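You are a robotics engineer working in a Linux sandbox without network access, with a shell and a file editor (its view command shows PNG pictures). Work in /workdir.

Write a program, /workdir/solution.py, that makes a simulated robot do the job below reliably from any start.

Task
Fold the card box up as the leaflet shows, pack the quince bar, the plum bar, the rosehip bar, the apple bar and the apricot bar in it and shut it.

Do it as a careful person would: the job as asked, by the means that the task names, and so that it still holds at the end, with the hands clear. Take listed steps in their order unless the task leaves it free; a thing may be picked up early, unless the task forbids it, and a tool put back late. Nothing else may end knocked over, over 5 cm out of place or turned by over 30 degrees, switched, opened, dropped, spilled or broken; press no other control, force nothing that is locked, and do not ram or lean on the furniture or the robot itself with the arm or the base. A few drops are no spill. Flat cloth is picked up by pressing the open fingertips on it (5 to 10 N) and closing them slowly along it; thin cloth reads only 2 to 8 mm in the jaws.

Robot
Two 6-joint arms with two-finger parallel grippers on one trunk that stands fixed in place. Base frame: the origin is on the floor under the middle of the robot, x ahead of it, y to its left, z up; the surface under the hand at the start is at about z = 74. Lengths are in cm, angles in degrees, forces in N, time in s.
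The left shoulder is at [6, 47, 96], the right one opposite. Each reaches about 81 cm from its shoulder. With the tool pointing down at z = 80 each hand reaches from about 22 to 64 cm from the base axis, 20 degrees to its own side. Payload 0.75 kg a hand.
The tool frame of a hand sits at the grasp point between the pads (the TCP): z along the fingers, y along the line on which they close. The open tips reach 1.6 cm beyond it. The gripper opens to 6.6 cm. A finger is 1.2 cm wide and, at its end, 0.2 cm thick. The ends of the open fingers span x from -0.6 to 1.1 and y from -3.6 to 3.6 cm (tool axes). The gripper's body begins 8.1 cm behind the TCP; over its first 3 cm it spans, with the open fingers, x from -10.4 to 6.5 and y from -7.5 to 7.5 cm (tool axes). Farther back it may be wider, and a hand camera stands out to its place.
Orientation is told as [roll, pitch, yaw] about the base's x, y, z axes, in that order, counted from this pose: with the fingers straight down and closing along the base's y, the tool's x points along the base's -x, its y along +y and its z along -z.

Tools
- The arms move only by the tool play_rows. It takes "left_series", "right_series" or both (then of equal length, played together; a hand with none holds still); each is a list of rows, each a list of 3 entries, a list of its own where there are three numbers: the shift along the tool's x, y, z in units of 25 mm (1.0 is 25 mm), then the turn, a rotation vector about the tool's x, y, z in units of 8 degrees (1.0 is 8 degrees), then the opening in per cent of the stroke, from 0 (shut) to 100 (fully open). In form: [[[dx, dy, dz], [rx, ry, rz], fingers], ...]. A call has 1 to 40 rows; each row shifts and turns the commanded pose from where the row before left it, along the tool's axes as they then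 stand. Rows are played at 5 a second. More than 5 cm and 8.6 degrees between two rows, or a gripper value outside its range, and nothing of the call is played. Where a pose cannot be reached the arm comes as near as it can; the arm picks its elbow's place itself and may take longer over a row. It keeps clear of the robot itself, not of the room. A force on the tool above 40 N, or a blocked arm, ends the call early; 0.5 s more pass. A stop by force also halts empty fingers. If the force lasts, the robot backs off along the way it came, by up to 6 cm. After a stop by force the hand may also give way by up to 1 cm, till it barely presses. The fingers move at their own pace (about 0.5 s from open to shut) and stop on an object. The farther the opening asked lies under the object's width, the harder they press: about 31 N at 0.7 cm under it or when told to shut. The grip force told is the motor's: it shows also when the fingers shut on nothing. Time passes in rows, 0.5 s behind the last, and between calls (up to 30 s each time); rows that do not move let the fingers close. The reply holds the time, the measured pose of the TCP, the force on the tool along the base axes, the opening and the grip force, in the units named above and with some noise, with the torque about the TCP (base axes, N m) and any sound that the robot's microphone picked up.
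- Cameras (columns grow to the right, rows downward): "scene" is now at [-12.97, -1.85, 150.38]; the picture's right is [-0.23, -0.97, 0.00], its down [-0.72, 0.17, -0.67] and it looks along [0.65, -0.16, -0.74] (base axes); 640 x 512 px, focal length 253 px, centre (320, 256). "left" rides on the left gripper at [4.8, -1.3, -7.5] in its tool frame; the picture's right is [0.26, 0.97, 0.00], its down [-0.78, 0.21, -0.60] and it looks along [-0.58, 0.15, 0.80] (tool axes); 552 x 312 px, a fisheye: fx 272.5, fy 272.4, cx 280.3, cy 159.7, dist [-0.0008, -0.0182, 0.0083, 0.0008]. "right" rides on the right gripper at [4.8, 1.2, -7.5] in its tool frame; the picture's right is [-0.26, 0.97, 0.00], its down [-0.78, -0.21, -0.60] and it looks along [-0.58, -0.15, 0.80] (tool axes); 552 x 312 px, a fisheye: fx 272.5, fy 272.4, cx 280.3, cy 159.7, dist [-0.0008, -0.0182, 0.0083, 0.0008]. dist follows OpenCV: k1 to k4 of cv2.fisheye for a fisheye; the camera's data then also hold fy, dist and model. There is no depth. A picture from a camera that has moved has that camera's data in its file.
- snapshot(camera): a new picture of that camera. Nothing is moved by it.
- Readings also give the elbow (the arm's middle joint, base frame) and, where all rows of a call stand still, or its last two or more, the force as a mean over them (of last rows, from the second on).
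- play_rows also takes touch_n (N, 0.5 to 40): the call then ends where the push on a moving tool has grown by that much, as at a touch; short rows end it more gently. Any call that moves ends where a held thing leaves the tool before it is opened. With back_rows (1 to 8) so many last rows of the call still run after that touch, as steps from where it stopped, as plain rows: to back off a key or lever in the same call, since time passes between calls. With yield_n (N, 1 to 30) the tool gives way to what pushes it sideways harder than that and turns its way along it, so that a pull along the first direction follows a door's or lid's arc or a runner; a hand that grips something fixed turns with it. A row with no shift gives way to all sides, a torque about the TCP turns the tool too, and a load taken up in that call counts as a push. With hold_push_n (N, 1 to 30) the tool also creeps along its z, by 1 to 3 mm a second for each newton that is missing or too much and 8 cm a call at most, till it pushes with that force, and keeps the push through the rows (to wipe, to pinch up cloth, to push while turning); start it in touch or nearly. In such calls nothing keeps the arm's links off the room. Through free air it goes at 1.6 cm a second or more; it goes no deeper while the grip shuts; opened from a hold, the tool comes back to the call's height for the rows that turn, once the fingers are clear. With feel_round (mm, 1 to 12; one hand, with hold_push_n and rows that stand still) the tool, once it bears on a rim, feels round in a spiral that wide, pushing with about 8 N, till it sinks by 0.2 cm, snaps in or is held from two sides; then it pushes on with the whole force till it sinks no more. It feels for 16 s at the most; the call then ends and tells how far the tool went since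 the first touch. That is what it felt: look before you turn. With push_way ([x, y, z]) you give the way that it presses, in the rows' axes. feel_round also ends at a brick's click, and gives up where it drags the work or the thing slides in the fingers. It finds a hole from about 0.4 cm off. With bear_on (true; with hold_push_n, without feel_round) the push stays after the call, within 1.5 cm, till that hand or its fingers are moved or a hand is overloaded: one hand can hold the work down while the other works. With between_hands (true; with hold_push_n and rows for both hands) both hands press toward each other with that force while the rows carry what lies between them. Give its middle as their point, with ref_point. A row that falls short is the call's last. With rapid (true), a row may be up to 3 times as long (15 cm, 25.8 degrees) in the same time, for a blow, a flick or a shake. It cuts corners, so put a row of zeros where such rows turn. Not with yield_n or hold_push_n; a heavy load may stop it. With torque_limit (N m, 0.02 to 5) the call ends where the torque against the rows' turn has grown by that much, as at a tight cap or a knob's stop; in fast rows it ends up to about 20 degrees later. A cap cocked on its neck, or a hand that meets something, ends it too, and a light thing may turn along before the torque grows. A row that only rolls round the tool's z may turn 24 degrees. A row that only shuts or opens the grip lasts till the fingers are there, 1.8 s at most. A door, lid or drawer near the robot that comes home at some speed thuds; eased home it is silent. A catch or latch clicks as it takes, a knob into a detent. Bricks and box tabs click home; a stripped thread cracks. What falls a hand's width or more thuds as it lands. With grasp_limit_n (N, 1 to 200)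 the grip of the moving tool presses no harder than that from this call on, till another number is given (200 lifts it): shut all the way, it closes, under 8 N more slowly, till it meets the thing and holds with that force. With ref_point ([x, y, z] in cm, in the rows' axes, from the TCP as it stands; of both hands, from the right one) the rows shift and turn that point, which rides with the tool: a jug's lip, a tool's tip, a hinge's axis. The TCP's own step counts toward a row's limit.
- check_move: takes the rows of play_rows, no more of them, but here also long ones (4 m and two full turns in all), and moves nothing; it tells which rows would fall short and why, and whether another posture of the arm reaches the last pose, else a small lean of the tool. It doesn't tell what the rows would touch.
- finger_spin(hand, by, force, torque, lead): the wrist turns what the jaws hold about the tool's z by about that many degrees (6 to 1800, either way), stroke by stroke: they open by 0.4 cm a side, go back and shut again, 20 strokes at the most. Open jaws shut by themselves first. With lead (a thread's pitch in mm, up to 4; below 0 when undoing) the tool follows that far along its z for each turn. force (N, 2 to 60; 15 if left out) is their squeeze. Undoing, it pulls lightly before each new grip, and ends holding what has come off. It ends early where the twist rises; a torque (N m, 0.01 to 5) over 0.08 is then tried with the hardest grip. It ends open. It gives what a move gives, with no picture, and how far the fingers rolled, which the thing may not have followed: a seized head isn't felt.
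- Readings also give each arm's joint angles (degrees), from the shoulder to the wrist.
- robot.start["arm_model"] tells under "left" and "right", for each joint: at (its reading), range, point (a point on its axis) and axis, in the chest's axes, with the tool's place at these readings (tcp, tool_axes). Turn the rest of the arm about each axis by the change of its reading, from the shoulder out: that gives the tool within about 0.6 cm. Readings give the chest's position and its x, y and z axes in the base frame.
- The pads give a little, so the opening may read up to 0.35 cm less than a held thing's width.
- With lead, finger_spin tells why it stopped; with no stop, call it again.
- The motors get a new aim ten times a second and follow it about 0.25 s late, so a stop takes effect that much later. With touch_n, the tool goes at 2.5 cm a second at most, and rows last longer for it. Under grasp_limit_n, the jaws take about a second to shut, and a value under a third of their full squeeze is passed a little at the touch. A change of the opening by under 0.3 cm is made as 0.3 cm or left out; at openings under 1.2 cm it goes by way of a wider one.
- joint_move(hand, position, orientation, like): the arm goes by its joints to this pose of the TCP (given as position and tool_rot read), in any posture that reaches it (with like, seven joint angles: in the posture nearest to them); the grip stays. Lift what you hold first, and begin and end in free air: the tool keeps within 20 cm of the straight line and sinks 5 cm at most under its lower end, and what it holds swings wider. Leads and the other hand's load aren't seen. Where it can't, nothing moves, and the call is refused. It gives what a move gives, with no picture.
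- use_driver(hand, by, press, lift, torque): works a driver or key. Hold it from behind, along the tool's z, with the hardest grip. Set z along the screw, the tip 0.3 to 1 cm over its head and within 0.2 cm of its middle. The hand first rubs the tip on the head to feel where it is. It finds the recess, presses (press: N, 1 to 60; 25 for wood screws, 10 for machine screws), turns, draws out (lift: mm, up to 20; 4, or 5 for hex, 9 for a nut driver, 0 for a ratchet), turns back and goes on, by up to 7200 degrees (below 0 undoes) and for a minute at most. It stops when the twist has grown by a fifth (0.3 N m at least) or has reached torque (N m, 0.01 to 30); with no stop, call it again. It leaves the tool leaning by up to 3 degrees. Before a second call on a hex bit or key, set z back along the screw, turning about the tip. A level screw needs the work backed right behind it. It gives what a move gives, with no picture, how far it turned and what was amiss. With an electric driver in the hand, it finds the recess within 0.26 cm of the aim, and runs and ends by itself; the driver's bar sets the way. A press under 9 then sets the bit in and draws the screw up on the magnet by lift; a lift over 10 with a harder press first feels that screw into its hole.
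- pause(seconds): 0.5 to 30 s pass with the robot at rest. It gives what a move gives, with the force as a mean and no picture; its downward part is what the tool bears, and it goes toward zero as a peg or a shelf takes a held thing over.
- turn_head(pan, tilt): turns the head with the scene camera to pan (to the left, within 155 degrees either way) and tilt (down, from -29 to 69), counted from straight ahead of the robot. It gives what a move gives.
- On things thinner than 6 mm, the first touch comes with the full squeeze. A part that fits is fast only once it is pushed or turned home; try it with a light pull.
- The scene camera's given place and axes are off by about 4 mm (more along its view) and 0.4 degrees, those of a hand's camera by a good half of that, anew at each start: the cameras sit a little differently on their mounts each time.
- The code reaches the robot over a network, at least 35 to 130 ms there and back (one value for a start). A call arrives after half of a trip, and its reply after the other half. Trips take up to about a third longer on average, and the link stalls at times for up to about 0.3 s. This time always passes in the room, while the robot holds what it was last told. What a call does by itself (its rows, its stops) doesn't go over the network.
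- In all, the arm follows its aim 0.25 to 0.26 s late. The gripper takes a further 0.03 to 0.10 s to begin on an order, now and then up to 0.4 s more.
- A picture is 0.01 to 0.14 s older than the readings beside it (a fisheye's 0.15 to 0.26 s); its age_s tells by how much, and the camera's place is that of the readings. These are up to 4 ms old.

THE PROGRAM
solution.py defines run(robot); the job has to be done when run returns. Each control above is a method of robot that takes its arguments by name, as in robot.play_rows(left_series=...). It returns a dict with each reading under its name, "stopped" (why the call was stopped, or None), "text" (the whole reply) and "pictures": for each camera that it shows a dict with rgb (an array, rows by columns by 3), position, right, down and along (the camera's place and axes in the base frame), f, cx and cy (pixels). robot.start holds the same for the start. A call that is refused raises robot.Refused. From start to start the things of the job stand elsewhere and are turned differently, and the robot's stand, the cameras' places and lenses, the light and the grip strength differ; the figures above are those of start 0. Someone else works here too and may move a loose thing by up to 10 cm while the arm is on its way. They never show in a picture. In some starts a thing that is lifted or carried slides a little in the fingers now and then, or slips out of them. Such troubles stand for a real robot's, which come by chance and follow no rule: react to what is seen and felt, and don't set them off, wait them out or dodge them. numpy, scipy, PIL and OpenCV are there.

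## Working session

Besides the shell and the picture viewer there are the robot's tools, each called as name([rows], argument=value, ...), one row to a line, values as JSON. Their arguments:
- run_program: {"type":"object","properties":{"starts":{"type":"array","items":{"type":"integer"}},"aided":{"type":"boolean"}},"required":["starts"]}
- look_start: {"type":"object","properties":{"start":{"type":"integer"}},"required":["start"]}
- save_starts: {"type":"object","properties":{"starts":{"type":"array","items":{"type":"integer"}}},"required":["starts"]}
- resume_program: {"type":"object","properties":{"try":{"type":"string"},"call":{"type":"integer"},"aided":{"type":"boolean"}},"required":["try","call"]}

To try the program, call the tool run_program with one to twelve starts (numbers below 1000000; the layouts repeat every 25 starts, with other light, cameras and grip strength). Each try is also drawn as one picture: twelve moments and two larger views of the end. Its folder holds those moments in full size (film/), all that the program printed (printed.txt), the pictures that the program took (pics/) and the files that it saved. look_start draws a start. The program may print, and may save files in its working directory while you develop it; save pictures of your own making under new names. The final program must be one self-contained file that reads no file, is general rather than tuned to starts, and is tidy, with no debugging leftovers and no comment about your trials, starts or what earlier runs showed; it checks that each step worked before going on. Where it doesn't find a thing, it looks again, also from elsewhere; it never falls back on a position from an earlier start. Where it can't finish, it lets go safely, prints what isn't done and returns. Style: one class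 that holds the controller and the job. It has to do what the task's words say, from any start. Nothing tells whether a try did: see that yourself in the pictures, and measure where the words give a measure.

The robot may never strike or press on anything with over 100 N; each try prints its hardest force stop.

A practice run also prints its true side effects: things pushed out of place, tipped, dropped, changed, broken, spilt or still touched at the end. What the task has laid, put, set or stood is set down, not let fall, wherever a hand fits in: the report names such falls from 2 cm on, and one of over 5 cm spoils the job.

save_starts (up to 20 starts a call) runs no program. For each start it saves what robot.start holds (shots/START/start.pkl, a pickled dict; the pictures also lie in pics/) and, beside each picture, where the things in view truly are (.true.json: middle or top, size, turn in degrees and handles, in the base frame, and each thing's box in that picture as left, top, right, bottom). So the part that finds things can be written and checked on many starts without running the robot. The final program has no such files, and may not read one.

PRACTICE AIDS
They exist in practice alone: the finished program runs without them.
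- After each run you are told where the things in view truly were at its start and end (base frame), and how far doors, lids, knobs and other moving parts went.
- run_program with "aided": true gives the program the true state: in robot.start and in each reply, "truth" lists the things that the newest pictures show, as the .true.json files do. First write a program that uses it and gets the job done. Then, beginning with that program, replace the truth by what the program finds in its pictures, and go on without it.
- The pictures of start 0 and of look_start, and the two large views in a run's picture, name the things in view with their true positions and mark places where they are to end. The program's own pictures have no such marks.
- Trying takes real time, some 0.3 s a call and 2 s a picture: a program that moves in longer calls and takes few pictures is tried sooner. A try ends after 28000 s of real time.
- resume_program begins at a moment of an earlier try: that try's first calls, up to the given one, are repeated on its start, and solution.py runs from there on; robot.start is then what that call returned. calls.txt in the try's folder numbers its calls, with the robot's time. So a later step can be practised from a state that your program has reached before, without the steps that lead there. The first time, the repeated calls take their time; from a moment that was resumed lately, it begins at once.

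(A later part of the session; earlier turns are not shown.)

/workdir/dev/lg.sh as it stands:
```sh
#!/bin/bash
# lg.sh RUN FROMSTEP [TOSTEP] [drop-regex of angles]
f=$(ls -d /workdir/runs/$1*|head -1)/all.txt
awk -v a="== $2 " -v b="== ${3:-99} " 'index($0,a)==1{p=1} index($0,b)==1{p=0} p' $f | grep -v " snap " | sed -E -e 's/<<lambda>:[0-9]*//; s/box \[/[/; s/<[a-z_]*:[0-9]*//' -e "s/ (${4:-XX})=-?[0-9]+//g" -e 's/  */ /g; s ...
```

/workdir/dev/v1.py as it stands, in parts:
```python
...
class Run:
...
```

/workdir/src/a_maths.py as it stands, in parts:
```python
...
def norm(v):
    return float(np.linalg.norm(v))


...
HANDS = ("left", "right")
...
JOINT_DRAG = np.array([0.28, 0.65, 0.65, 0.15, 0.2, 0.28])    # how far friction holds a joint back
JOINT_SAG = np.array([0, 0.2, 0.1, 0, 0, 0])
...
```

```bash
cd /workdir; cat dev/build.py; ls dev; cat dev/harness.py 2>/dev/null; cat dev/v1.py; cat dev/sub.py
```

```text
"""build.py final | dev [last=N] [from=RUN:STEP] [v=1]"""
import sys,glob,pickle,base64
o=dict(a.split('=') for a in sys.argv[2:]); s=''.join(open(f).read() for f in sorted(glob.glob('/workdir/src/*.py')))
if sys.argv[1]=='dev':
    off,state,first=0,None,0
    if 'from' in o:
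        run,first=o['from'].split(':'); first=int(first); d=glob.glob(f'/workdir/runs/{run}*')[0]; off,state=pickle.load(open(d+'/log.pkl','rb'))['states'][first]; state=base64.b64encode(state).decode(); print('resume',d.split('/')[-1],off)
    s+=open('/workdir/dev/harness.py').read()+f"\nOFF={off}\nFIRST={first}\nLAST={o.get('last',99)}\nVERBOSE={o.get('v',0)}\nSTATE={state!r}\n"
open('/workdir/solution.py','w').write(s)
aid.py
ang.py
base.py
build.py
cal.json
calib_cache.py
core.py
dry.py
dry2.py
e1.py
e2.py
e3.py
e4.py
e5.py
e6.py
e7.py
e8.py
e9.py
f1.py
f2.py
f3.py
f4.py
f5.py
f6.py
f7.py
f8.py
fit0.pkl
fit0.py
fitk.py
g1.py
g2.py
g3.py
g4.py
h1.py
half.npy
harness.py
kin0.py
lag.py
lg.sh
lib0.py
lib1.py
mk.py
model.py
mosaic.py
ops.py
ops2.py
ops3.py
ops4.py
ops5.py
ops6.py
pl.py
pl2.py
plan.py
pr.sh
rect.py
refine.py
reg.py
reg2.py
sheet.py
sub.py
v0.py
v1.py

# ---- dev harness
import os,sys,pickle,base64,time
np.set_printoptions(precision=2,suppress=True,linewidth=200)
NAME={'right side':'near side','left side':'far side','right front ear':'near front ear','left front ear':'far front ear','right back ear':'near back ear','left back ear':'far back ear','front wall':'front wall','wall top':'wall top','inner wall':'inner wall','back wall':'back wall','lid':'lid','right lid wing':'near wing','left lid wing':'far wing','lid flap':'flap'}
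SHORT=dict(zip(NAME.values(),'R L RF LF RB LB F T I B Lid RW LW Fl'.split()))
def true_box(t):
    K={'card box left side':((9.15,0,.15),-Y),'card box right side':((-9.15,0,.15),Y),'card box front wall':((0,9.67,.15),X),'card box back wall':((0,-9.66,.15),-X)}
    a=[];b=[];da=[];db=[]
    if 'card box' in t: a.append((0,0,.15)); b.append(t['card box']['centre'])
    for k,(p,ax) in K.items():
        if k in t: a.append(p); b.append(t[k]['pivot']); da.append(ax*10); db.append(np.array(t[k]['axis'])*10)
    if len(a)<3: return None
    a=np.array(a);b=np.array(b); B=Rotation.align_vectors(np.vstack([b-b.mean(0),db]),np.vstack([a-a.mean(0),da]))[0].as_matrix(); O=b.mean(0)-B@a.mean(0); O[2]=max(O[2]+.02,74)
    return thing(BOX,O,B)
class Log:
    def __init__(s,robot):
        s._r=robot; s.start=robot.start; s.Refused=robot.Refused; s.log=[('start',{}, {k:v for k,v in robot.start.items() if k!='pictures'})]; s.job=None
    def __getattr__(s,name):
        f=getattr(s._r,name)
        def g(**kw):
            r=f(**kw); s.log.append((name,kw,{k:v for k,v in r.items() if k!='pictures'})); s.job.after(name,kw,r); return r
        return g
KEEP=('arms','scene_errors','box','handle','bars','packed','carried','clicks','gauge','A','TB')
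class Dev(BoxJob):
    def __init__(s,robot):
        super().__init__(robot); robot.job=s; s.A={}; s.TB=None; s.gauge=None; s.states={}; s.out=open('all.txt','w'); s.seen=[]; s.folds=[]; s.track=[]; s.bars_true={}; s.worst=np.zeros(3)
    def make_arm(s,h): return None if STATE else super().make_arm(h)
    def n(s): return len(s.robot.log)-1+OFF
    def where(s):
        f=sys._getframe(1); o=[]
        while f:
            if f.f_code.co_name not in('run','g','after','play','move','fly','grip','shift','wait','look','look_round','<lambda>','wrapped','where','note') and f.f_code.co_filename==s.where.__code__.co_filename: o.append('%s:%d'%(f.f_code.co_name,f.f_lineno))
            f=f.f_back
        return '<'.join(o[:2])
    def angles(s): return ' '.join('%s=%.0f'%(SHORT[k],s.A[k]) for k in SHORT if abs(s.A.get(k,0))>2)
    def note(s,*a): print('   ',*a,file=s.out,flush=True)
    def after(s,name,kw,r):
        t={x['name']:x for x in r.get('truth') or []}
        for k,v in NAME.items():
            if 'card box '+k in t: s.A[v]=t['card box '+k]['now']
        s.TB=true_box(t) or s.TB; s.bars_true.update({k[:-4]:x for k,x in t.items() if k.endswith(' bar')}); o=''
        if name=='snapshot': print(s.n(),s.where(),'snap',kw['camera'],file=s.out); return
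        old,s.reply=s.reply,r
        for h in HANDS:
            if h+'_series' in kw or kw.get('hand')==h:
                p,R=s.pose(h); pa,Ra=s.aim(h); a=s.arms[h]; s.track.append((s.n(),h,s.where(),a.q,a.way,a.load,s.read_joints(h))); o+=' %s e%s F%s w%.1f/%.0f'%(h[0],np.round(p-pa,1),np.round(r[h+'_ft_force']).astype(int),s.width(h),r[h+'_finger_force'])
        s.reply=old
        ex=[l for l in r['text'].split('\n') if l and not l.startswith(('left_','chest','head','right_','clock','stops so far')) and 'joints allow' not in l]
        print(s.n(),s.where(),o,*(('box',np.round(s.TB.origin-74*Z,1),np.round(turn_of(s.TB.axes)).astype(int)) if s.TB else ()),s.angles(),*ex,file=s.out,flush=True)
    def off(s,it):
        D,t=s.gauge; return np.r_[s.TB.axes.T@(D@it.origin+t-s.TB.origin),turn_of(s.TB.axes.T@D@it.axes)]
    def see_fold(s,n):
        a=super().see_fold(n); s.note('fold',n,'seen %.0f true %.0f'%(a,s.A.get(n,0))); s.folds.append('%s%.0f/%.0f'%(SHORT[n],a,s.A.get(n,0))); return a
    def see_box(s,*a):
        v=super().see_box(*a); s.seen.append((s.n(),'box',pickle.dumps((s.box.origin,s.box.axes,s.box.angles,s.scene_errors))))
        if s.TB:
            if s.gauge is None: D=turn(Z*heading(s.TB.axes@s.box.axes.T)); s.gauge=D,(s.TB.origin-D@s.box.origin)*(1,1,0)
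            d=s.off(s.box)[[0,1,5]]; s.note('seen off',d); s.worst=np.maximum(s.worst,abs(d))
        return v
    def see_tipped(s,e):
        it=super().see_tipped(e)
        if s.TB: s.note('tipped: expected off',s.off(e),'seen off',s.off(it),len(it.matched))
        return it
    def check(s,good,trouble):
        if not good: s.note('CHECK',trouble); print(s.n(),end=' ')
        super().check(good,trouble)
    def steps(s):
        def wrap(k,text,f):
            def wrapped():
                s.states[k+100*s.retrying]=(s.n(),pickle.dumps({a:getattr(s,a) for a in KEEP if hasattr(s,a)}))
                print('==',k,text,file=s.out); f()
                if k==0: s.note({h:a.errors for h,a in s.arms.items()},s.scene_errors)
                if VERBOSE: print(k,text,s.n(),s.angles())
            return text,wrapped
        return [wrap(k,*x) for k,x in enumerate(super().steps())][FIRST:LAST]
def run(robot):
    robot=Log(robot); j=(DryJob if 'DryJob' in globals() else Dev)(robot); t0=time.time()
    if STATE:
        vars(j).update(pickle.loads(base64.b64decode(STATE))); j.box.shape=BOX; j.packed=dict(j.packed); [vars(a).setdefault('adrift',False) for a in j.arms.values()]
    try: j.run()
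    finally:
        print('end',j.n(),j.angles(),'|',*j.folds,'worst sight',j.worst,'%.0fs'%(time.time()-t0)); pickle.dump(dict(off=OFF,log=robot.log,states=j.states,seen=j.seen,track=j.track),open('log.pkl','wb'))
exec(open('/workdir/dev/v0.py').read())
class Run:
    def __init__(s,name):
        s.d=glob.glob(f'/workdir/runs/{name}*')[0]; P=pickle.load(open(s.d+'/log.pkl','rb')); s.L,s.off,s.P=P['log'],P['off'],P
        s.states={k:(n,pickle.loads(b)) for k,(n,b) in P['states'].items()}; st=s.states[max(k for k in s.states if k<100)][1]; s.arms,s.se=st['arms'],st['scene_errors']
        S=[(i+s.off,e[1]['camera']) for i,e in enumerate(s.L) if e[0]=='snapshot']; fs=sorted((f for f in glob.glob(s.d+'/pics/*.png') if '/000_' not in f),key=lambda f:int(f.split('/')[-1].split('_')[0]))[-len(S):]
        s.snaps={i:(h,f) for (i,h),f in zip(S,fs)}
    def reading(s,i): return reading(s.L,i-s.off)
    def q(s,i,h): a=s.arms[h]; a.name=h; return readq(a,s.reading(i))
    def pose(s,i,h): return true_pose(s.arms[h],s.q(i,h))
    def view(s,i):
        h,f=s.snaps[i]; c=load(f)
        if h=='scene': return c,make_view(c,c['position']+s.se[:3],turn(s.se[3:])@camera_axes(c))
        return c,make_view(c,*camera_pose(s.arms[h],s.q(i,h),s.arms[h].errors))
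    def truth(s,i):
        t={}
        for e in s.L[:i-s.off+1]: t.update({x['name']:x for x in e[2].get('truth') or []})
        return t
    def box(s,i):
        b=true_box({x['name']:x for x in s.L[i-s.off][2].get('truth') or []}) or true_box(s.truth(i)); b.angles=true_box(s.truth(i)).angles; return b
    def bar(s,i,name): x=s.truth(i)[name+' bar']; return thing(BAR,np.r_[x['centre'][:2],x['centre'][2]-.9],turn(Z*x['yaw']))
def sub(f,a,b,n=1):
    f='/workdir/src/'+{'a':'a_maths','b':'b_things','c':'c_arms','d':'d_bars','e':'e_fold'}[f]+'.py' if len(f)==1 else f
    s=open(f).read(); assert s.count(a)>=1,(f,a); open(f,'w').write(s.replace(a,b) if n==0 else s.replace(a,b,n))
```

```bash
cd /workdir; dev/lg.sh 065_start9 2 | head -120
```

```text
== 2 fold the near side
 seen off [0.02 -0. -0.05]
172 press:669 r e[0.1 0.2 -0.2] F[-8 -4 1] w2.7/0 [46.3 -28.9 0. ] [0 0 -29] 
173 press:670 r e[-0.2 -0.1 0.1] F[-8 -5 22] w0.0/25 [46.4 -28.9 0. ] [0 0 -29] 
174 draw_near:956 r e[-0.1 -0.2 0. ] F[-2 -10 18] w0.0/24 [38.3 -19.3 0. ] [0 0 -16] 
175 draw_near:957 r e[0. 0.2 -0.1] F[0 1 -6] w0.0/25 [38.1 -19.2 0.1] [0 0 -15] 
176 rest:652 r e[0. -0. 0.2] F[0 0 -4] w6.5/0 [38.1 -19.2 0.1] [0 0 -15] 
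177 rest:658 r e[0. -0. 0.3] F[0 1 0] w6.5/0 [38.1 -19.2 0.1] [0 0 -15] 
 seen off [0.11 0.06 -0.4 ]
179 press:669 r e[-0.2 -0.1 -0.7] F[-6 -5 2] w2.5/0 [38.1 -19.2 0.1] [0 0 -15] 
180 press:670 r e[-0.5 -0.3 0. ] F[-2 -1 37] w0.0/10 [38.1 -19.2 0. ] [0 0 -15] 
181 take_inner_wall:967 l e[-0.3 0.3 -1.2] F[-12 9 4] w6.6/0 [38.1 -19.2 0. ] [0 0 -15] 
182 sighted:989 [38.2 -19.2 0. ] [0 0 -15] 
184 take_inner_wall:974 l e[-0.3 0.2 -0.7] F[-10 11 10] w6.6/0 [38.2 -19.2 0. ] [0 0 -15] 
185 take_inner_wall:975 l e[0.1 -0. 0. ] F[-6 18 12] w6.6/1 [38.2 -19.2 0. ] [0 0 -15] 
186 take_inner_wall:976 l e[0.3 0.5 -0. ] F[-9 26 18] w6.6/0 [38.2 -19.2 0. ] [0 0 -15] 
187 take_inner_wall:978 l e[2.4 2.8 -1.5] F[-13 32 5] w6.6/0 [38.2 -19.2 0. ] [0 0 -16] 
188 take_inner_wall:979 l e[2.1 1.7 -0.3] F[4 4 10] w3.6/0 [38.2 -19.2 0. ] [0 0 -16] 
189 take_inner_wall:980 l e[2.4 3. -1.7] F[10 4 6] w0.0/22 [38.2 -19.3 0. ] [0 0 -16] 
190 take_inner_wall:981 r e[-0.3 -0.2 -0.7] F[0 0 -6] w0.0/11 [36.8 -21.3 0.1] [0 0 -14] 
191 rest:652 r e[0. 0.1 -0.3] F[0 1 -6] w6.6/0 [36.8 -21.3 0.1] [0 0 -14] 
 CHECK the left hand did not get hold of the blank
192 let_go:1313 l e[0.3 0.6 -1. ] F[-1 -1 3] w1.9/0 [36.8 -21.3 0.1] [0 0 -14] 
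193 let_go:1316 l e[-0.4 0.4 -1.6] F[0 -1 -6] w2.0/0 [36.8 -21.3 0.1] [0 0 -14] 
194 rest:652 l e[-0.3 0.1 -0.4] F[7 -3 -1] w6.6/0 [36.8 -21.3 0.1] [0 0 -14] 
== 2 fold the near side
 seen off [0.09 0.07 -0.13]
196 look_from:692 r e[-0.3 -0.2 -0.6] F[-6 -8 1] w6.6/0 [36.8 -21.3 0.1] [0 0 -14] 
197 look_from:693 [36.8 -21.3 0.1] [0 0 -14] 
199 rest:652 r e[-0.3 -0. -0.4] F[8 2 1] w6.6/0 [36.8 -21.3 0.1] [0 0 -14] 
 fold near side seen 1 true 0
 seen off [0.08 0.08 -0.13]
201 press:669 r e[-0.3 -0.2 -0.6] F[-6 -6 2] w3.3/0 [36.8 -21.3 0.1] [0 0 -14] 
202 press:670 r e[-0.6 -0.4 0. ] F[-2 -3 36] w0.0/0 [36.8 -21.3 0. ] [0 0 -14] 
203 take_inner_wall:967 l e[-0.5 0.4 -1.3] F[-10 10 4] w6.6/0 [36.8 -21.3 0. ] [0 0 -14] 
204 sighted:989 [36.8 -21.3 0. ] [0 0 -14] 
206 take_inner_wall:974 l e[-0.2 0.4 -0.7] F[-12 13 9] w6.6/0 [36.8 -21.3 0. ] [0 0 -14] 
207 take_inner_wall:975 l e[0.2 -0.1 -0. ] F[1 13 10] w6.6/0 [36.8 -21.3 0. ] [0 0 -14] 
208 take_inner_wall:976 l e[0.2 0.6 -0. ] F[11 -9 -3] w6.5/0 [36.9 -21.3 0. ] [0 0 -14] stopped in row 20 (right hand): the force on the tool passed its limit at 44 N (the readings are from 
 CHECK stopped in row 20 (right hand): the force on the tool passed its limit at 44 N (the readings are from after the stop); the commanded pose is now the measured one
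209 let_go:1313 r e[0.1 0.1 0. ] F[0 0 -1] w2.0/0 [36.9 -21.4 0.1] [0 0 -14] 
210 let_go:1316 r e[-0. 0. -0.2] F[0 1 -6] w2.0/0 [36.9 -21.4 0.1] [0 0 -14] 
211 rest:652 r e[-0.1 0.1 0.1] F[0 0 -5] w6.6/0 [36.9 -21.4 0.1] [0 0 -14] 
212 rest:658 r e[-0.1 -0. 0.2] F[-6 -1 -3] w6.6/0 [36.9 -21.4 0.1] [0 0 -14] 
213 let_go:1313 l e[-0.1 0. -0. ] F[-2 2 -1] w6.6/0 [36.9 -21.4 0.1] [0 0 -14] 
214 let_go:1316 l e[-0.2 0. -0.1] F[6 -5 -6] w6.6/0 [36.9 -21.4 0. ] [0 0 -14] 
215 rest:652 l e[-0.1 0. 0.1] F[7 -3 2] w6.6/0 [36.9 -21.4 0.1] [0 0 -14] 
216 rest:658 l e[-0.3 0.4 -0.1] F[3 1 1] w6.6/0 [36.9 -21.4 0.1] [0 0 -14] 
== 2 fold the near side
 seen off [0.06 0.08 -0.11]
218 look_from:692 r e[-0.2 -0.1 -0.6] F[-7 -7 0] w6.6/0 [36.9 -21.4 0.1] [0 0 -14] 
219 look_from:693 [36.9 -21.4 0.1] [0 0 -14] 
221 rest:652 r e[-0.3 -0.1 -0.5] F[8 3 3] w6.6/0 [36.9 -21.4 0.1] [0 0 -14] 
 fold near side seen 0 true 0
 seen off [0.06 0.07 -0.1 ]
223 press:669 r e[-0.4 -0.1 -0.6] F[-7 -6 2] w2.9/0 [36.9 -21.4 0.1] [0 0 -14] 
224 press:670 r e[-0.6 -0.3 0. ] F[-4 -4 36] w0.0/9 [36.9 -21.3 0. ] [0 0 -14] 
225 take_inner_wall:967 l e[-0.4 0.4 -1.4] F[-11 10 3] w6.6/0 [36.9 -21.3 0. ] [0 0 -14] 
226 sighted:989 [36.9 -21.3 0. ] [0 0 -14] 
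228 take_inner_wall:974 l e[-0.1 0.4 -0.6] F[-9 11 9] w6.6/0 [36.9 -21.3 0. ] [0 0 -14] 
229 take_inner_wall:975 l e[0.3 0. -0. ] F[11 -12 -4] w6.5/0 [36.9 -21.3 0.1] [0 0 -14] stopped in row 8 (right hand): the force on the tool passed its limit at 45 N (the readings are from a
 CHECK stopped in row 8 (right hand): the force on the tool passed its limit at 45 N (the readings are from after the stop); the commanded pose is now the measured one
230 let_go:1313 r e[0. 0. 0.] F[2 1 -1] w2.0/0 [37.1 -21.6 0.1] [0 0 -14] 
231 let_go:1316 r e[0. 0.1 0. ] F[0 1 -6] w2.0/0 [37.1 -21.6 0.1] [0 0 -14] 
232 rest:652 r e[0. 0.1 0.4] F[1 0 -5] w6.6/0 [37.1 -21.6 0.1] [0 0 -14] 
233 rest:658 r e[0. -0. 0.5] F[-3 -1 1] w6.6/0 [37.1 -21.6 0.1] [0 0 -14] 
234 let_go:1313 l e[-0. 0.1 0. ] F[7 -9 -3] w6.5/0 [37.1 -21.6 0.1] [0 0 -14] 
235 let_go:1316 l e[0.4 0.7 0. ] F[0 0 -6] w6.6/0 [37.1 -21.6 0. ] [0 0 -14] 
236 rest:652 l e[0.1 0.5 0.4] F[7 -3 1] w6.6/0 [37.1 -21.6 0.1] [0 0 -14] 
237 rest:658 l e[-0.3 0.4 0. ] F[2 2 3] w6.6/0 [37.1 -21.6 0.1] [0 0 -14] 
== 2 fold the near side
 seen off [0.05 0.06 -0.23]
239 look_from:692 r e[-0.2 -0. -0.5] F[-7 -7 0] w6.6/0 [37.1 -21.6 0.1] [0 0 -14] 
240 look_from:693 [37.1 -21.6 0.1] [0 0 -14] 
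242 rest:652 r e[-0.3 -0.1 -0.5] F[8 2 1] w6.6/0 [37.1 -21.6 0.1] [0 0 -14] 
 fold near side seen 4 true 0
 seen off [0.02 0.06 -0.2 ]
244 press:669 r e[-0.3 0. -0.4] F[-5 -5 1] w3.5/0 [37.1 -21.6 0.1] [0 0 -14] 
245 press:670 r e[-0.6 -0.3 0. ] F[-5 -5 34] w0.0/8 [37.2 -21.4 0. ] [0 0 -14] 
246 take_inner_wall:967 l e[-0.3 0.4 -1.4] F[-11 10 4] w6.6/0 [37.2 -21.4 0. ] [0 0 -14] 
247 sighted:989 [37.2 -21.4 0. ] [0 0 -14] 
249 take_inner_wall:974 l e[-0. 0.2 -0.7] F[-9 11 11] w6.6/0 [37.2 -21.4 0. ] [0 0 -14] 
250 take_inner_wall:975 l e[0.4 -0.1 -0. ] F[-3 17 12] w6.6/0 [37.2 -21.4 0. ] [0 0 -14] 
251 take_inner_wall:976 l e[0.6 0.4 -0. ] F[-9 27 20] w6.6/0 [37.3 -21.5 0. ] [0 0 -15] 
252 take_inner_wall:978 l e[2.5 2.7 -1.6] F[-14 34 5] w6.6/0 [37.3 -21.6 0. ] [0 0 -15] 
253 take_inner_wall:979 l e[2.1 0.9 0.5] F[-9 8 1] w5.0/0 [37.3 -21.9 0.1] [0 0 -15] stopped in row 2 (right hand): the force on the tool passed its limit at 45 N (the readings are from afte
 CHECK stopped in row 2 (right hand): the force on the tool passed its limit at 45 N (the readings are from after the stop); the commanded pose is now the measured one
254 let_go:1313 r e[-0. 0. 0.] F[2 1 -3] w2.0/0 [37.5 -22.3 0.1] [0 0 -16] 
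255 let_go:1316 r e[0. 0. 0.2] F[0 0 -6] w2.0/0 [37.5 -22.3 0.1] [0 0 -16] 
256 rest:652 r e[-0. 0. 0.2] F[1 0 -5] w6.6/0 [37.5 -22.3 0.1] [0 0 -16] 
257 rest:658 r e[-0.1 -0.1 0.3] F[-4 -1 -2] w6.6/0 [37.5 -22.3 0.1] [0 0 -16] 
258 let_go:1312 l e[0.2 -0.1 1.6] F[8 -6 -2] w0.0/24 [37.5 -22.3 0.1] [0 0 -16] stopped in row 2 (left hand): the force on the tool changed by as much as was asked; the commanded pose now li
 CHECK stopped in row 2 (left hand): the force on the tool changed by as much as was asked; the commanded pose now lies on the row's line, as far along as the tool got
259 let_go:1313 l e[-0. 0. -0.] F[7 -7 -2] w2.0/0 [37.5 -22.3 0.1] [0 0 -16] 
260 let_go:1316 l e[0.1 0.1 -0.1] F[2 -2 -7] w2.0/0 [37.5 -22.3 0. ] [0 0 -16] 
261 rest:652 l e[-0.5 0.1 0.3] F[7 -4 2] w6.5/0 [37.5 -22.3 0.1] [0 0 -16] 
262 rest:658 l e[-0.4 0.4 -0. ] F[1 1 3] w6.5/0 [37.5 -22.3 0.1] [0 0 -16] 
```

```bash
cd /workdir; dev/lg.sh 065_start22 10 99 'R|L|RF|LF|RB|LB|F|T|I' | head -120
```

```text
== 10 fold the flap
340 place:1012 l e[-0.4 0.6 -0.9] F[-4 10 5] w0.8/32 [36. -3.6 0. ] [0 0 10] RW=68
 seen off [0.03 -0.15 0.03]
342 pinch_upright:1025 l e[-0.4 0.5 -1. ] F[6 -11 -5] w0.8/33 [35.9 -3.4 1.5] [-9 -1 10] RW=68
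 tipped: expected off [0.09 -0.28 0.2 -1.26 -0. 0.18] seen off [0.27 -0.11 -0.45 0.43 -0.38 0.17] 239
344 pinch_upright:1032 r e[-0.4 -0.1 -0.6] F[-10 4 2] w5.0/0 [35.9 -3.3 1.5] [-9 -1 10] RW=68
345 pinch_upright:1033 r e[-0.5 0. -0.7] F[3 -1 4] w5.0/0 [35.9 -3.3 1.4] [-8 -1 10] RW=68
346 pinch_upright:1034 r e[-0.4 -0.2 -0.7] F[10 -3 -1] w1.5/0 [35.9 -3.2 1.4] [-8 -1 10] RW=68
347 pinch_upright:1035 r e[-0.5 0.1 -0.6] F[6 -2 -1] w0.2/33 [36. -3.2 1.3] [-7 -1 10] RW=68 Fl=40
348 pinch_upright:1038 l e[-0.3 0.6 -1. ] F[-5 13 6] w0.8/33 r e[-0.2 0. 0.4] F[-15 -6 26] w0.2/34 [36.1 -3.6 0. ] [0 0 11] RW=68 Fl=89
349 fold_lid_part:1198 r e[-0.2 -0.1 0.5] F[-1 0 0] w1.7/1 [36.1 -3.7 0. ] [0 0 10] RW=68 Fl=71
350 fold_lid_part:1199 r e[-0.1 -0.2 -0.2] F[-5 -4 -1] w1.7/2 [36.1 -3.7 0.1] [0 0 10] RW=68 Fl=69
351 fold_lid_part:1200 r e[-0.1 -0.1 -0.2] F[0 -1 -1] w0.2/33 [36.1 -3.8 0.1] [0 0 10] RW=68 Fl=89
352 fold_lid_part:1201 r e[-0.1 -0.2 -0.2] F[-6 -6 10] w0.2/33 [36.1 -3.8 0.1] [0 0 10] RW=68 Fl=138
353 fold_lid_part:1203 [36.1 -3.8 0.1] [0 0 10] RW=68 Fl=139
354 fold_lid_part:1204 r e[-0.2 -0.1 -0.2] F[10 3 1] w0.2/32 [36.1 -3.8 0. ] [0 0 10] RW=68 Fl=86
355 fold_lid_part:1205 r e[-0.2 -0.1 -0.2] F[-1 0 0] w2.0/0 [36.1 -3.8 0. ] [0 0 10] RW=68 Fl=81
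356 fold_lid_part:1206 r e[-0.4 -0. -0.7] F[-2 0 -6] w2.0/0 [36.1 -3.9 0. ] [0 0 10] RW=68 Fl=81
357 rest:652 r e[-0.3 0.1 -0.5] F[9 2 2] w6.6/0 [36.1 -3.9 0.1] [0 0 10] RW=68 Fl=81
 seen off [0.07 -0.15 0.17]
359 look_from:692 r e[-0.3 -0. -0.8] F[-12 -6 -1] w6.6/0 [36.1 -3.9 0. ] [0 0 10] RW=68 Fl=81
360 look_from:693 [36.1 -3.9 0. ] [0 0 10] RW=68 Fl=81
362 rest:652 r e[-0.2 0.1 -0.4] F[8 2 3] w6.6/0 [36.1 -4. 0. ] [0 0 10] RW=68 Fl=81
 fold flap seen 82 true 81
== 11 crease the flap
363 place:1012 l e[-0.4 0.5 -0.9] F[2 -1 6] w0.8/33 [35.8 -3.5 0.1] [0 0 10] RW=68 Fl=81
 seen off [0.08 -0.15 0.14]
365 flatten_flap:1219 r e[-0.4 -0.1 -0.5] F[-7 -4 2] w6.6/0 [35.8 -3.5 0. ] [0 0 10] RW=68 Fl=81
366 flatten_flap:1220 r e[-0.6 -0.2 0.1] F[-3 -4 35] w6.4/0 [35.8 -3.5 0. ] [0 0 10] RW=68 Fl=81
367 flatten_flap:1222 r e[-0.5 -0.4 0.1] F[2 3 5] w5.3/0 [35.8 -3.5 0. ] [0 0 10] RW=68 Fl=81 stopped in row 4 (right hand): the force on the tool passed its limit at 40 N (the readings are 
 CHECK stopped in row 4 (right hand): the force on the tool passed its limit at 40 N (the readings are from after the stop); the commanded pose is now the measured one
368 let_go:1313 r e[0.2 -0.4 0.2] F[2 -1 4] w6.5/0 [35.9 -3.4 0.1] [0 0 10] RW=68 Fl=81
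369 let_go:1316 r e[0.1 -0.1 -0. ] F[0 -2 -6] w6.6/0 [35.9 -3.4 0.1] [0 0 10] RW=68 Fl=81
370 rest:652 r e[-0.1 -0.3 -0.1] F[7 3 1] w6.6/0 [35.9 -3.4 0.1] [0 0 10] RW=68 Fl=81
371 rest:658 r e[-0.4 -0.4 -0.1] F[0 -1 1] w6.6/0 [35.9 -3.4 0. ] [0 0 10] RW=68 Fl=81
372 recover:1326 l e[0. 0.1 -0.1] F[0 -1 -6] w0.8/34 [36.3 -3.9 0.9] [0 0 10] RW=68 Fl=81
== 11 crease the flap
 seen off [0.46 -0.27 -0.2 ]
374 look_from:692 r e[-0.3 -0.1 -0.8] F[-12 -5 -1] w6.6/0 [36.4 -4. 0.9] [0 0 10] RW=68 Fl=81
375 look_from:693 [36.4 -4. 1. ] [0 0 10] RW=68 Fl=81
377 rest:652 r e[-0.1 -0. -0.5] F[7 3 2] w6.6/0 [36.4 -4.1 1. ] [0 0 10] RW=68 Fl=81
 fold flap seen 80 true 81
378 place:1012 l e[-0.1 0. -0. ] F[2 -3 4] w0.8/33 [35.4 -3.7 0.9] [0 0 10] RW=68 Fl=81
 seen off [0.4 -0.25 -0.27]
380 flatten_flap:1219 r e[-0.3 -0.1 -0.6] F[-8 -4 2] w6.6/0 [35.3 -3.6 0.8] [0 -1 10] RW=68 Fl=81
381 flatten_flap:1220 r e[-0.5 -0.2 0.1] F[-2 -3 36] w6.4/0 [35.3 -3.6 0.5] [2 0 10] Lid=3 RW=68 Fl=81
382 flatten_flap:1222 r e[-0.6 -0.1 0. ] F[-13 -15 34] w4.7/0 [35.3 -3.6 0.5] [2 0 10] Lid=3 RW=68 Fl=87
383 flatten_flap:1222 r e[-0.4 -0.6 0.2] F[4 2 5] w4.6/0 [35.3 -3.5 0.4] [2 0 10] Lid=2 RW=68 Fl=89 stopped in row 2 (right hand): the force on the tool passed its limit at 40 N (the reading
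 CHECK stopped in row 2 (right hand): the force on the tool passed its limit at 40 N (the readings are from after the stop); the commanded pose is now the measured one
384 let_go:1313 r e[0.2 -0.6 0.3] F[-2 -5 9] w6.5/0 [35.4 -3.4 0.4] [2 0 10] RW=68 Fl=81
385 let_go:1316 r e[-0.1 0.2 -0.1] F[-1 -1 -7] w6.6/0 [35.4 -3.4 0.5] [2 0 10] RW=68 Fl=81
386 rest:652 r e[-0.2 0.1 -0.2] F[8 3 2] w6.6/0 [35.4 -3.4 0.5] [2 0 10] RW=68 Fl=81
387 rest:658 r e[-0.5 -0. -0.2] F[-1 2 0] w6.6/0 [35.4 -3.4 0.5] [2 0 10] RW=68 Fl=81
388 recover:1326 l e[-0. 0.1 -0.2] F[-1 0 -6] w0.8/33 [35.4 -3.5 0.6] [1 1 10] RW=68 Fl=81
== 11 crease the flap
 seen off [0.35 -0.27 -0.14]
390 look_from:692 r e[-0.3 -0.1 -0.7] F[-12 -5 -1] w6.6/0 [35.5 -3.6 0.7] [1 1 10] RW=68 Fl=81
391 look_from:693 [35.5 -3.7 0.8] [1 0 10] RW=68 Fl=81
393 rest:652 r e[-0.2 -0. -0.4] F[9 3 2] w6.6/0 [35.6 -3.7 0.9] [1 1 10] RW=68 Fl=81
 fold flap seen 81 true 81
394 place:1012 l e[0. 0.1 -0. ] F[-4 10 3] w0.8/32 [35.7 -3.7 0.8] [1 1 10] RW=68 Fl=81
 seen off [0.38 -0.23 -0.34]
396 flatten_flap:1219 r e[-0.4 -0.1 -0.5] F[-7 -5 2] w6.6/0 [35.7 -3.7 0.6] [1 1 10] RW=68 Fl=81
397 flatten_flap:1220 r e[-0.5 -0.1 0.1] F[0 -2 34] w6.4/0 [35.7 -3.7 0.5] [2 0 10] Lid=3 RW=68 Fl=81
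398 flatten_flap:1222 r e[-0.6 -0.1 0.1] F[2 1 4] w4.9/0 [35.8 -3.6 0.5] [2 0 11] Lid=3 RW=68 Fl=88 stopped in row 4 (right hand): the force on the tool passed its limit at 40 N (the reading
 CHECK stopped in row 4 (right hand): the force on the tool passed its limit at 40 N (the readings are from after the stop); the commanded pose is now the measured one
399 let_go:1313 r e[0.2 -0.5 0.3] F[3 0 6] w6.5/0 [35.9 -3.5 0.5] [2 0 11] Lid=2 RW=68 Fl=81
400 let_go:1316 r e[0.1 0. -0.1] F[0 -1 -7] w6.6/0 [35.9 -3.5 0.5] [2 0 11] RW=68 Fl=81
401 rest:652 r e[-0.1 -0.1 -0.2] F[7 2 1] w6.6/0 [35.9 -3.5 0.5] [2 0 10] RW=68 Fl=81
402 rest:658 r e[-0.5 -0.3 -0.2] F[0 -2 1] w6.6/0 [35.9 -3.5 0.5] [2 0 10] RW=68 Fl=81
403 recover:1326 l e[0. 0. -0.] F[-1 2 -5] w0.8/33 [35.7 -3.8 0.7] [1 0 10] RW=68 Fl=81
== 11 crease the flap
 seen off [0.38 -0.25 -0.23]
405 look_from:692 r e[-0.3 -0.2 -0.8] F[-12 -5 0] w6.6/0 [35.7 -3.9 0.8] [1 0 10] RW=68 Fl=81
406 look_from:693 [35.7 -3.9 0.9] [1 0 10] RW=68 Fl=81
408 rest:652 r e[-0.2 -0. -0.4] F[7 2 3] w6.6/0 [35.7 -4. 0.9] [1 0 10] RW=68 Fl=81
 fold flap seen 81 true 81
409 place:1012 l e[-0.1 0.1 -0.1] F[0 0 4] w0.8/33 [35.5 -3.6 0.7] [1 0 11] RW=68 Fl=81
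 seen off [0.33 -0.23 -0.18]
411 flatten_flap:1219 r e[-0.3 -0.1 -0.5] F[-8 -5 3] w6.6/0 [35.5 -3.6 0.6] [1 0 11] RW=68 Fl=81
412 flatten_flap:1220 r e[-0.5 -0.1 0.1] F[-5 -4 34] w6.4/0 [35.4 -3.6 0.5] [2 0 10] Lid=3 RW=68 Fl=81
413 flatten_flap:1222 r e[-0.6 -0. -0. ] F[-13 -14 34] w4.7/0 [35.4 -3.6 0.5] [2 0 10] Lid=3 RW=68 Fl=90
414 flatten_flap:1222 r e[-0.5 -0.4 0.1] F[4 3 2] w4.1/0 [35.5 -3.5 0.4] [2 0 11] Lid=2 RW=68 Fl=103 stopped in row 2 (right hand): the force on the tool passed its limit at 40 N (the readin
 CHECK stopped in row 2 (right hand): the force on the tool passed its limit at 40 N (the readings are from after the stop); the commanded pose is now the measured one
415 let_go:1313 r e[0.3 -0.6 0.4] F[-3 -5 8] w6.0/0 [35.6 -3.3 0.5] [2 0 11] RW=68 Fl=81
416 let_go:1316 r e[-0. -0. -0.1] F[0 -1 -6] w6.1/0 [35.6 -3.4 0.5] [2 0 11] RW=68 Fl=81
417 rest:652 r e[-0.2 -0.1 -0. ] F[8 4 2] w6.6/0 [35.6 -3.4 0.5] [2 0 11] RW=68 Fl=81
418 rest:658 r e[-0.4 -0.1 -0.1] F[3 1 3] w6.6/0 [35.6 -3.4 0.5] [2 0 11] RW=68 Fl=81
419 recover:1326 l e[0. 0.1 -0.1] F[-1 1 -5] w0.8/33 [35.7 -3.6 0.7] [1 1 11] RW=68 Fl=81
420 let_go:1313 l e[0.1 -0. 0. ] F[1 -2 -5] w2.8/0 [35.7 -3.6 0.1] [0 0 11] RW=68 Fl=81
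421 let_go:1316 l e[-0.1 -0.1 -0.1] F[0 1 -5] w2.8/0 [35.7 -3.6 0.1] [0 0 11] RW=68 Fl=81
422 rest:652 l e[-0.3 0.1 -0.1] F[7 -5 1] w6.6/0 [35.7 -3.6 0. ] [0 0 11] RW=68 Fl=81
423 rest:658 l e[-0.5 0.3 -0.2] F[-2 2 -1] w6.6/0 [35.7 -3.6 0. ] [0 0 11] RW=68 Fl=81
```

```bash
cd /workdir; cat dev/v0.py; cat > /tmp/t1.py <<'EOF'
exec(open('/workdir/dev/v1.py').read())
np.set_printoptions(precision=2,suppress=True,linewidth=200)
for name in ('065_start9','065_start22'):
    r=Run(name)
    for h in HANDS:
        print(name,h)
        k=0
        for n,hh,w,q,way,load,read in r.P['track']:
            if hh!=h or norm(load)>0: continue
            if not (w.startswith(('calibrate','rest','look_from','pick'))): continue
            k+=1
            if k>16: break
            sent=q+way*JOINT_DRAG-JOINT_SAG
            print(n,w[:14].ljust(14),np.round(q).astype(int),np.round(way).astype(int),read-sent)
EOF
python3 /tmp/t1.py
```

```text
import sys,glob,json,pickle,time
from PIL import Image
exec(open('/workdir/src/a_maths.py').read()+open('/workdir/src/b_things.py').read())
np.set_printoptions(precision=2,suppress=True,linewidth=200)
def load(path):
    c=json.load(open(path[:-4]+'.json')); c['rgb']=np.array(Image.open(path).convert('RGB')); return c
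def vw(c,e=np.zeros(6)): return make_view(c,np.array(c['position'])+e[:3],turn(e[3:])@np.array([c['right'],c['down'],c['along']]).T)
NAME={'right side':'near side','left side':'far side','right front ear':'near front ear','left front ear':'far front ear','right back ear':'near back ear','left back ear':'far back ear','front wall':'front wall','wall top':'wall top','inner wall':'inner wall','back wall':'back wall','lid':'lid','right lid wing':'near wing','left lid wing':'far wing','lid flap':'flap'}
def true_box(t):
    A={v:t['card box '+k]['now'] for k,v in NAME.items() if 'card box '+k in t}
    K={'card box left side':((9.15,0,.15),-Y),'card box right side':((-9.15,0,.15),Y),'card box front wall':((0,9.67,.15),X),'card box back wall':((0,-9.66,.15),-X)}
    a=[];b=[];da=[];db=[]
    if 'card box' in t: a.append((0,0,.15)); b.append(t['card box']['centre'])
    for k,(p,ax) in K.items():
        if k in t: a.append(p); b.append(t[k]['pivot']); da.append(ax*10); db.append(np.array(t[k]['axis'])*10)
    if len(a)<3: return None
    a=np.array(a);b=np.array(b); B=Rotation.align_vectors(np.vstack([b-b.mean(0),db]),np.vstack([a-a.mean(0),da]))[0].as_matrix(); O=b.mean(0)-B@a.mean(0); O[2]=max(O[2]+.02,74)
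    return thing(BOX,O,B,A)
def diff(a,b): return np.r_[b.axes.T@(a.origin-b.origin),turn_of(b.axes.T@a.axes)]
def draw(c,view,its,k=3,crop=None):
    im=cv2.resize(c['rgb'],None,fx=k,fy=k,interpolation=cv2.INTER_CUBIC); P=[]
    for it in its:
        n,l,p,o=silhouette(it,view.position); px,nr,g=find_edges(view,p,o,3); P.append(px)
        for a,b in zip(px,g):
            if abs(a).max()<2000: cv2.circle(im,tuple((a*k).astype(int)),1,(0,255,0) if abs(b)<1.2 else (255,0,0) if np.isfinite(b) else (0,0,255),-1)
    if crop:
        m=(np.vstack(P).mean(0)*k).astype(int); x=int(np.clip(m[0]-crop[0]//2,0,im.shape[1]-crop[0])); y=int(np.clip(m[1]-crop[1]//2,0,im.shape[0]-crop[1])); im=im[y:y+crop[1],x:x+crop[0]]
    return im
def tile(T,n):
    T=T+[T[0]*0]*(-len(T)%n); Image.fromarray(np.vstack([np.hstack(T[i:i+n]) for i in range(0,len(T),n)])).save('/tmp/a.png')
def mkarm(st,name):
    model,chest=st['arm_model'][name],np.array(st['chest position'])
    a=SimpleNamespace(name=name,q0=np.array(model['at'])[JOINTS],points=np.array(model['point'])[JOINTS]+chest,axes=np.array([unit(model['axis'][j]) for j in JOINTS]),limits=np.array(model['range'])[JOINTS],p0=np.array(model['tcp'])+chest,R0=Rotation.from_matrix(np.array(model['tool_axes']).T).as_matrix(),errors=np.zeros(18)); a.shoulder=a.points[1]; return a
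def readq(a,r):
    R=Rotation.from_euler('xyz',r[a.name+'_tool_rot'],degrees=True).as_matrix()@TOOL_DOWN; return inverse(a,np.array(r[a.name+'_position']),R,np.array(r[a.name+'_joint angles'])[JOINTS])
def ortho(c): return Rotation.from_matrix(np.array([c['right'],c['down'],c['along']]).T).as_matrix()
def setup(n):
    st=pickle.load(open(f'/workdir/shots/{n}/start.pkl','rb')); A={}
    for h in HANDS:
        a=A[h]=mkarm(st,h); p,R,_=forward(a,a.q0); c=st['pictures'][h]; a.mount=R.T@(c['position']-p),R.T@ortho(c)
    return st,A
def pics(run):
    "(call index, camera, file)"
    L=pickle.load(open(f'/workdir/runs/{run}/log.pkl','rb')); fs=sorted(f for f in glob.glob(f'/workdir/runs/{run}/pics/*.png') if '/000_' not in f); S=[(i,e[1]['camera']) for i,e in enumerate(L) if e[0]=='snapshot']
    assert len(S)==len(fs),(len(S),len(fs)); return L,[(i,h,f) for (i,h),f in zip(S,fs)]
def reading(L,i):
    while 'left_position' not in L[i][2]: i-=1
    return L[i][2]
065_start9 left
2 rest:652<calib [ 21 -17 123   0  74  20] [ 1  1  1  1 -1  1] [ 0.23 -0.41 -0.2  -0.89  0.19  0.24]
4 calibrate:782  [ 48   3 128  48  29 -46] [ 1  1 -1  1 -1 -1] [-0.11  0.28  0.49 -2.45 -0.12  1.72]
7 calibrate:782  [ 43  35  76  21  93 -39] [ 1  1 -1 -1  1  1] [-0.3  -0.17  1.44 -1.03 -1.02 -0.08]
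10 calibrate:782  [ 21  31 107  80  62 -82] [-1 -1  1  1 -1 -1] [-0.13  1.41 -1.   -2.05 -0.28  1.31]
13 calibrate:782  [  35   31   75   32   90 -110] [ 1 -1 -1 -1  1 -1] [-0.12  1.47  0.95 -0.88 -0.41  0.85]
16 calibrate:782  [ 76  33  83 -63  60  13] [ 1 -1  1 -1 -1  1] [-0.33  2.23  0.08  0.1   0.58 -0.6 ]
19 calibrate:782  [  68   45   72  -60   35 -104] [-1  1 -1  1 -1 -1] [ 0.02  0.53  1.35 -1.41  0.32  0.82]
22 calibrate:782  [50 44 64 41 52 56] [-1 -1  1  1 -1  1] [ 0.1   2.14 -0.07 -1.8   0.4  -0.18]
23 calibrate:782  [47 43 71 57 49 70] [-1 -1  1  1 -1  1] [ 0.18  2.21 -0.26 -1.82  0.1  -0.11]
26 rest:652<calib [ 19 -16 123   0  74  19] [-1 -1  1 -1  1 -1] [ 0.59  0.64 -0.14 -0.49 -0.33  0.81]
51 pick:830<park: [ 64  36  88 -21  72 134] [ 1  1 -1 -1  1  1] [-0.3   0.31  1.29 -0.68 -0.31  0.06]
54 pick:840<park: [ 60  39  95 -24  61 136] [-1  1  0 -1 -1  1] [-0.03  0.07  0.93 -0.93  0.63  0.36]
55 pick:842<park: [ 60  39  95 -24  61 136] [-1  1  0 -1 -1  1] [-0.15  0.25  0.61 -1.41  0.19  0.52]
61 rest:652<park: [ 19 -16 123   0  74  19] [-1 -1  1 -1  1  1] [ 0.59  0.35 -0.03 -0.69 -0.07 -0.09]
63 pick:830<park: [ 44  48  77 -59  30  84] [-1  1 -1 -1 -1 -1] [-0.09  0.43  0.65 -0.97  0.58  0.31]
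66 pick:840<park: [ 41  61  59 -50  30  72] [-1  1 -1 -1 -1  1] [-0.    0.02 -0.2  -0.73  0.44 -0.17]
065_start9 right
2 rest:652<calib [ 11 -16 122   0  74  11] [-1 -1  1  0  1 -1] [ 0.25  0.02  0.21  0.4  -0.64  0.13]
27 calibrate:782  [  5 -16 136  23  59  -1] [-1 -1  1  1 -1 -1] [ 0.02  0.25 -0.47  0.21  0.2  -0.4 ]
30 calibrate:782  [ -7  28 103  33  77 -99] [-1  1 -1  1  1 -1] [ 0.4  -0.23  0.57  0.53 -0.12 -0.08]
33 calibrate:782  [  55   18  113  -74   67 -124] [ 1 -1  1 -1 -1  1] [-0.22  0.62 -0.42  0.49  0.31 -0.3 ]
36 calibrate:782  [  77   17  105  -57   67 -117] [ 1  1 -1  1 -1  1] [-0.09 -0.26  0.91 -1.17  0.3   0.35]
39 calibrate:782  [ 59  41  75 -25 110  29] [-1  1 -1  1  1  1] [ 0.23 -0.45  0.41 -0.49 -0.26 -0.15]
42 calibrate:782  [ 41  38  65  27  93 123] [-1 -1  1  1 -1  1] [ 0.17  1.07 -0.27 -0.73  0.14 -0.42]
45 calibrate:782  [-14  20 100  45  91  97] [-1  1 -1  1  1 -1] [ 0.09 -0.4   0.73  0.06  0.02 -0.16]
48 rest:652<calib [ 13 -16 122  -3  74  11] [ 1 -1  1 -1 -1 -1] [-0.51  0.2  -0.11  0.73 -0.08  0.08]
134 pick:830<park: [ 43  50  73 -57  26  73] [-1  1 -1  1 -1 -1] [-0.02 -0.57  0.86 -0.04  0.32 -0.07]
137 pick:840<park: [ 40  66  49 -43  30  56] [-1  1 -1 -1 -1  1] [ 0.14 -0.38  0.15 -0.43  0.36  0.19]
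138 pick:842<park: [ 40  66  49 -43  30  56] [-1  1 -1 -1 -1  1] [ 0.12 -0.33  0.1  -0.38  0.32  0.19]
144 rest:652<park: [ 13 -16 122  -3  74  11] [-1 -1 -1 -1  1  1] [-0.31 -0.04  0.77  0.71 -0.56 -1.24]
176 rest:652<draw_ [ 13 -16 122  -3  74  11] [-1 -1 -1  1  1 -1] [ 0.17  0.36  0.72 -0.12 -0.26  0.25]
177 rest:658<draw_ [ 13 -16 122  -3  74  11] [-1 -1 -1  1  1 -1] [ 0.2   0.28  0.63 -0.12 -0.1   0.27]
191 rest:652<take_ [ 13 -16 122  -3  74  11] [-1 -1 -1  1  1 -1] [ 0.32  1.33  0.81 -0.05 -0.41  0.39]
065_start22 left
2 rest:652<calib [ 21 -17 124   0  74  21] [-1 -1  1 -1 -1 -1] [-0.03  0.14 -0.21  0.65 -0.14 -0.08]
4 calibrate:782  [ 48   3 128  48  29 -46] [ 1  1 -1  1 -1 -1] [-0.19 -0.47  0.67  0.52  0.18 -0.23]
7 calibrate:782  [ 45  36  76  19  90 -37] [ 1  1 -1 -1  1  1] [-0.09 -0.65  0.8   0.16 -0.63 -0.25]
10 calibrate:782  [ 24  31 108  78  59 -82] [-1 -1  1  1 -1 -1] [ 0.36  1.04 -0.46  0.36  0.57 -0.11]
13 calibrate:782  [  37   31   76   30   88 -109] [ 1 -1 -1 -1  1 -1] [-0.19  0.97  0.77  0.48 -0.43  0.12]
16 calibrate:782  [ 77  35  80 -65  61  13] [ 1 -1  1 -1 -1  1] [-0.22  1.08 -0.37  0.25  0.01 -0.32]
19 calibrate:782  [  70   47   70  -63   36 -103] [-1  1 -1  1 -1 -1] [ 0.22 -0.25  0.29 -0.03  0.41  0.11]
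22 calibrate:782  [51 45 64 38 50 57] [-1 -1  1  1 -1  1] [ 0.32  1.38 -0.9  -0.84  0.42  0.29]
23 calibrate:782  [49 43 71 54 46 71] [-1 -1  1  1 -1  1] [ 0.32  1.24 -0.75 -0.54  0.19  0.03]
26 rest:652<calib [ 22 -18 124  -3  73  23] [-1 -1  1 -1  1 -1] [-0.34  0.14 -0.02  1.2  -0.61 -0.13]
51 pick:830<park: [  41   28  105   27   55 -117] [ 1  1 -1  1 -1 -1] [-0.22 -0.65  0.56  0.22 -0.02  0.03]
54 pick:840<park: [  47   35  106   32   47 -119] [ 1  1 -1  1 -1 -1] [-0.05 -0.51  0.29 -0.13 -0.03  0.4 ]
55 pick:842<park: [  47   35  106   32   47 -119] [ 1  1 -1  1 -1 -1] [-0.08 -0.36  0.08 -0.03  0.06  0.15]
61 rest:652<park: [ 22 -18 124  -3  73  23] [-1 -1 -1 -1  1  1] [-0.18 -0.07  1.1   1.11 -0.73 -1.2 ]
63 pick:830<park: [ 62  48  65 -24  81 130] [ 1  1 -1 -1  1  1] [-0.12 -0.24 -0.04  0.1   0.06 -0.49]
66 pick:840<park: [ 58  50  74 -26  70 132] [-1  1 -1 -1 -1  1] [ 0.23 -0.22 -0.13  0.2   0.52 -0.23]
065_start22 right
2 rest:652<calib [ 11 -15 122   0  73  11] [-1 -1  1  0 -1 -1] [-0.05  0.37 -0.04  0.61 -0.13 -0.22]
27 calibrate:782  [  5 -16 136  23  59  -1] [-1 -1  1  1 -1 -1] [ 0.42  0.34 -0.36  0.14 -0.05  0.29]
30 calibrate:782  [ -8  30 101  35  77 -97] [-1  1 -1  1  1 -1] [ 0.4  -0.31  0.82  0.67 -0.14 -0.07]
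33 calibrate:782  [  53   19  112  -72   67 -121] [ 1 -1  1 -1 -1  1] [-0.33  0.98 -0.95  0.78  0.3  -0.59]
36 calibrate:782  [  76   16  107  -54   65 -115] [ 1  1 -1  1 -1  1] [ 0.04 -0.21  0.6  -0.71  0.6   0.19]
39 calibrate:782  [ 58  41  76 -23 108  29] [-1  1 -1  1  1  1] [ 0.3  -0.35  0.42 -0.44 -0.3  -0.5 ]
42 calibrate:782  [ 40  38  65  30  92 124] [-1 -1  1  1 -1  1] [ 0.32  1.36 -0.8  -0.41  0.27 -0.26]
45 calibrate:782  [-15  21  98  49  91  98] [-1  1 -1  1  1 -1] [ 0.21 -0.11  0.97  0.36 -0.09 -0.22]
48 rest:652<calib [ 11 -15 122   1  73  11] [ 1 -1  1 -1 -1 -1] [-0.57  0.49 -0.37  0.63  0.05 -0.01]
128 rest:652<draw_ [ 11 -15 122   1  73  11] [-1 -1 -1  1  1  1] [ 0.28  0.3   1.07  0.62 -0.46 -0.56]
142 rest:652<take_ [ 11 -15 122   1  73  11] [-1 -1 -1  1  1  1] [ 0.43  0.13  0.92  0.38 -0.21 -0.13]
164 rest:652<fold: [ 11 -15 122   1  73  11] [-1 -1 -1  1  1  1] [-0.3   0.62  0.84  0.91 -0.17 -1.42]
165 rest:658<fold: [ 11 -15 122   1  73  11] [-1 -1 -1  1  1  1] [-0.29  0.61  0.83  0.06 -0.13 -0.06]
167 look_from:692< [48 28 85  8 91  2] [ 1  1 -1  1  1 -1] [-0.2   0.11  1.34 -0.1  -0.33  0.52]
170 rest:652<look_ [ 11 -15 122   1  73  11] [-1 -1  1 -1 -1 -1] [ 0.37  0.83 -0.08 -0.13  0.37  0.41]
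191 rest:652<fold: [ 11 -15 122   1  73  11] [-1 -1  1 -1  1  1] [ 0.27  1.17 -0.15  0.13 -0.04 -0.53]
```

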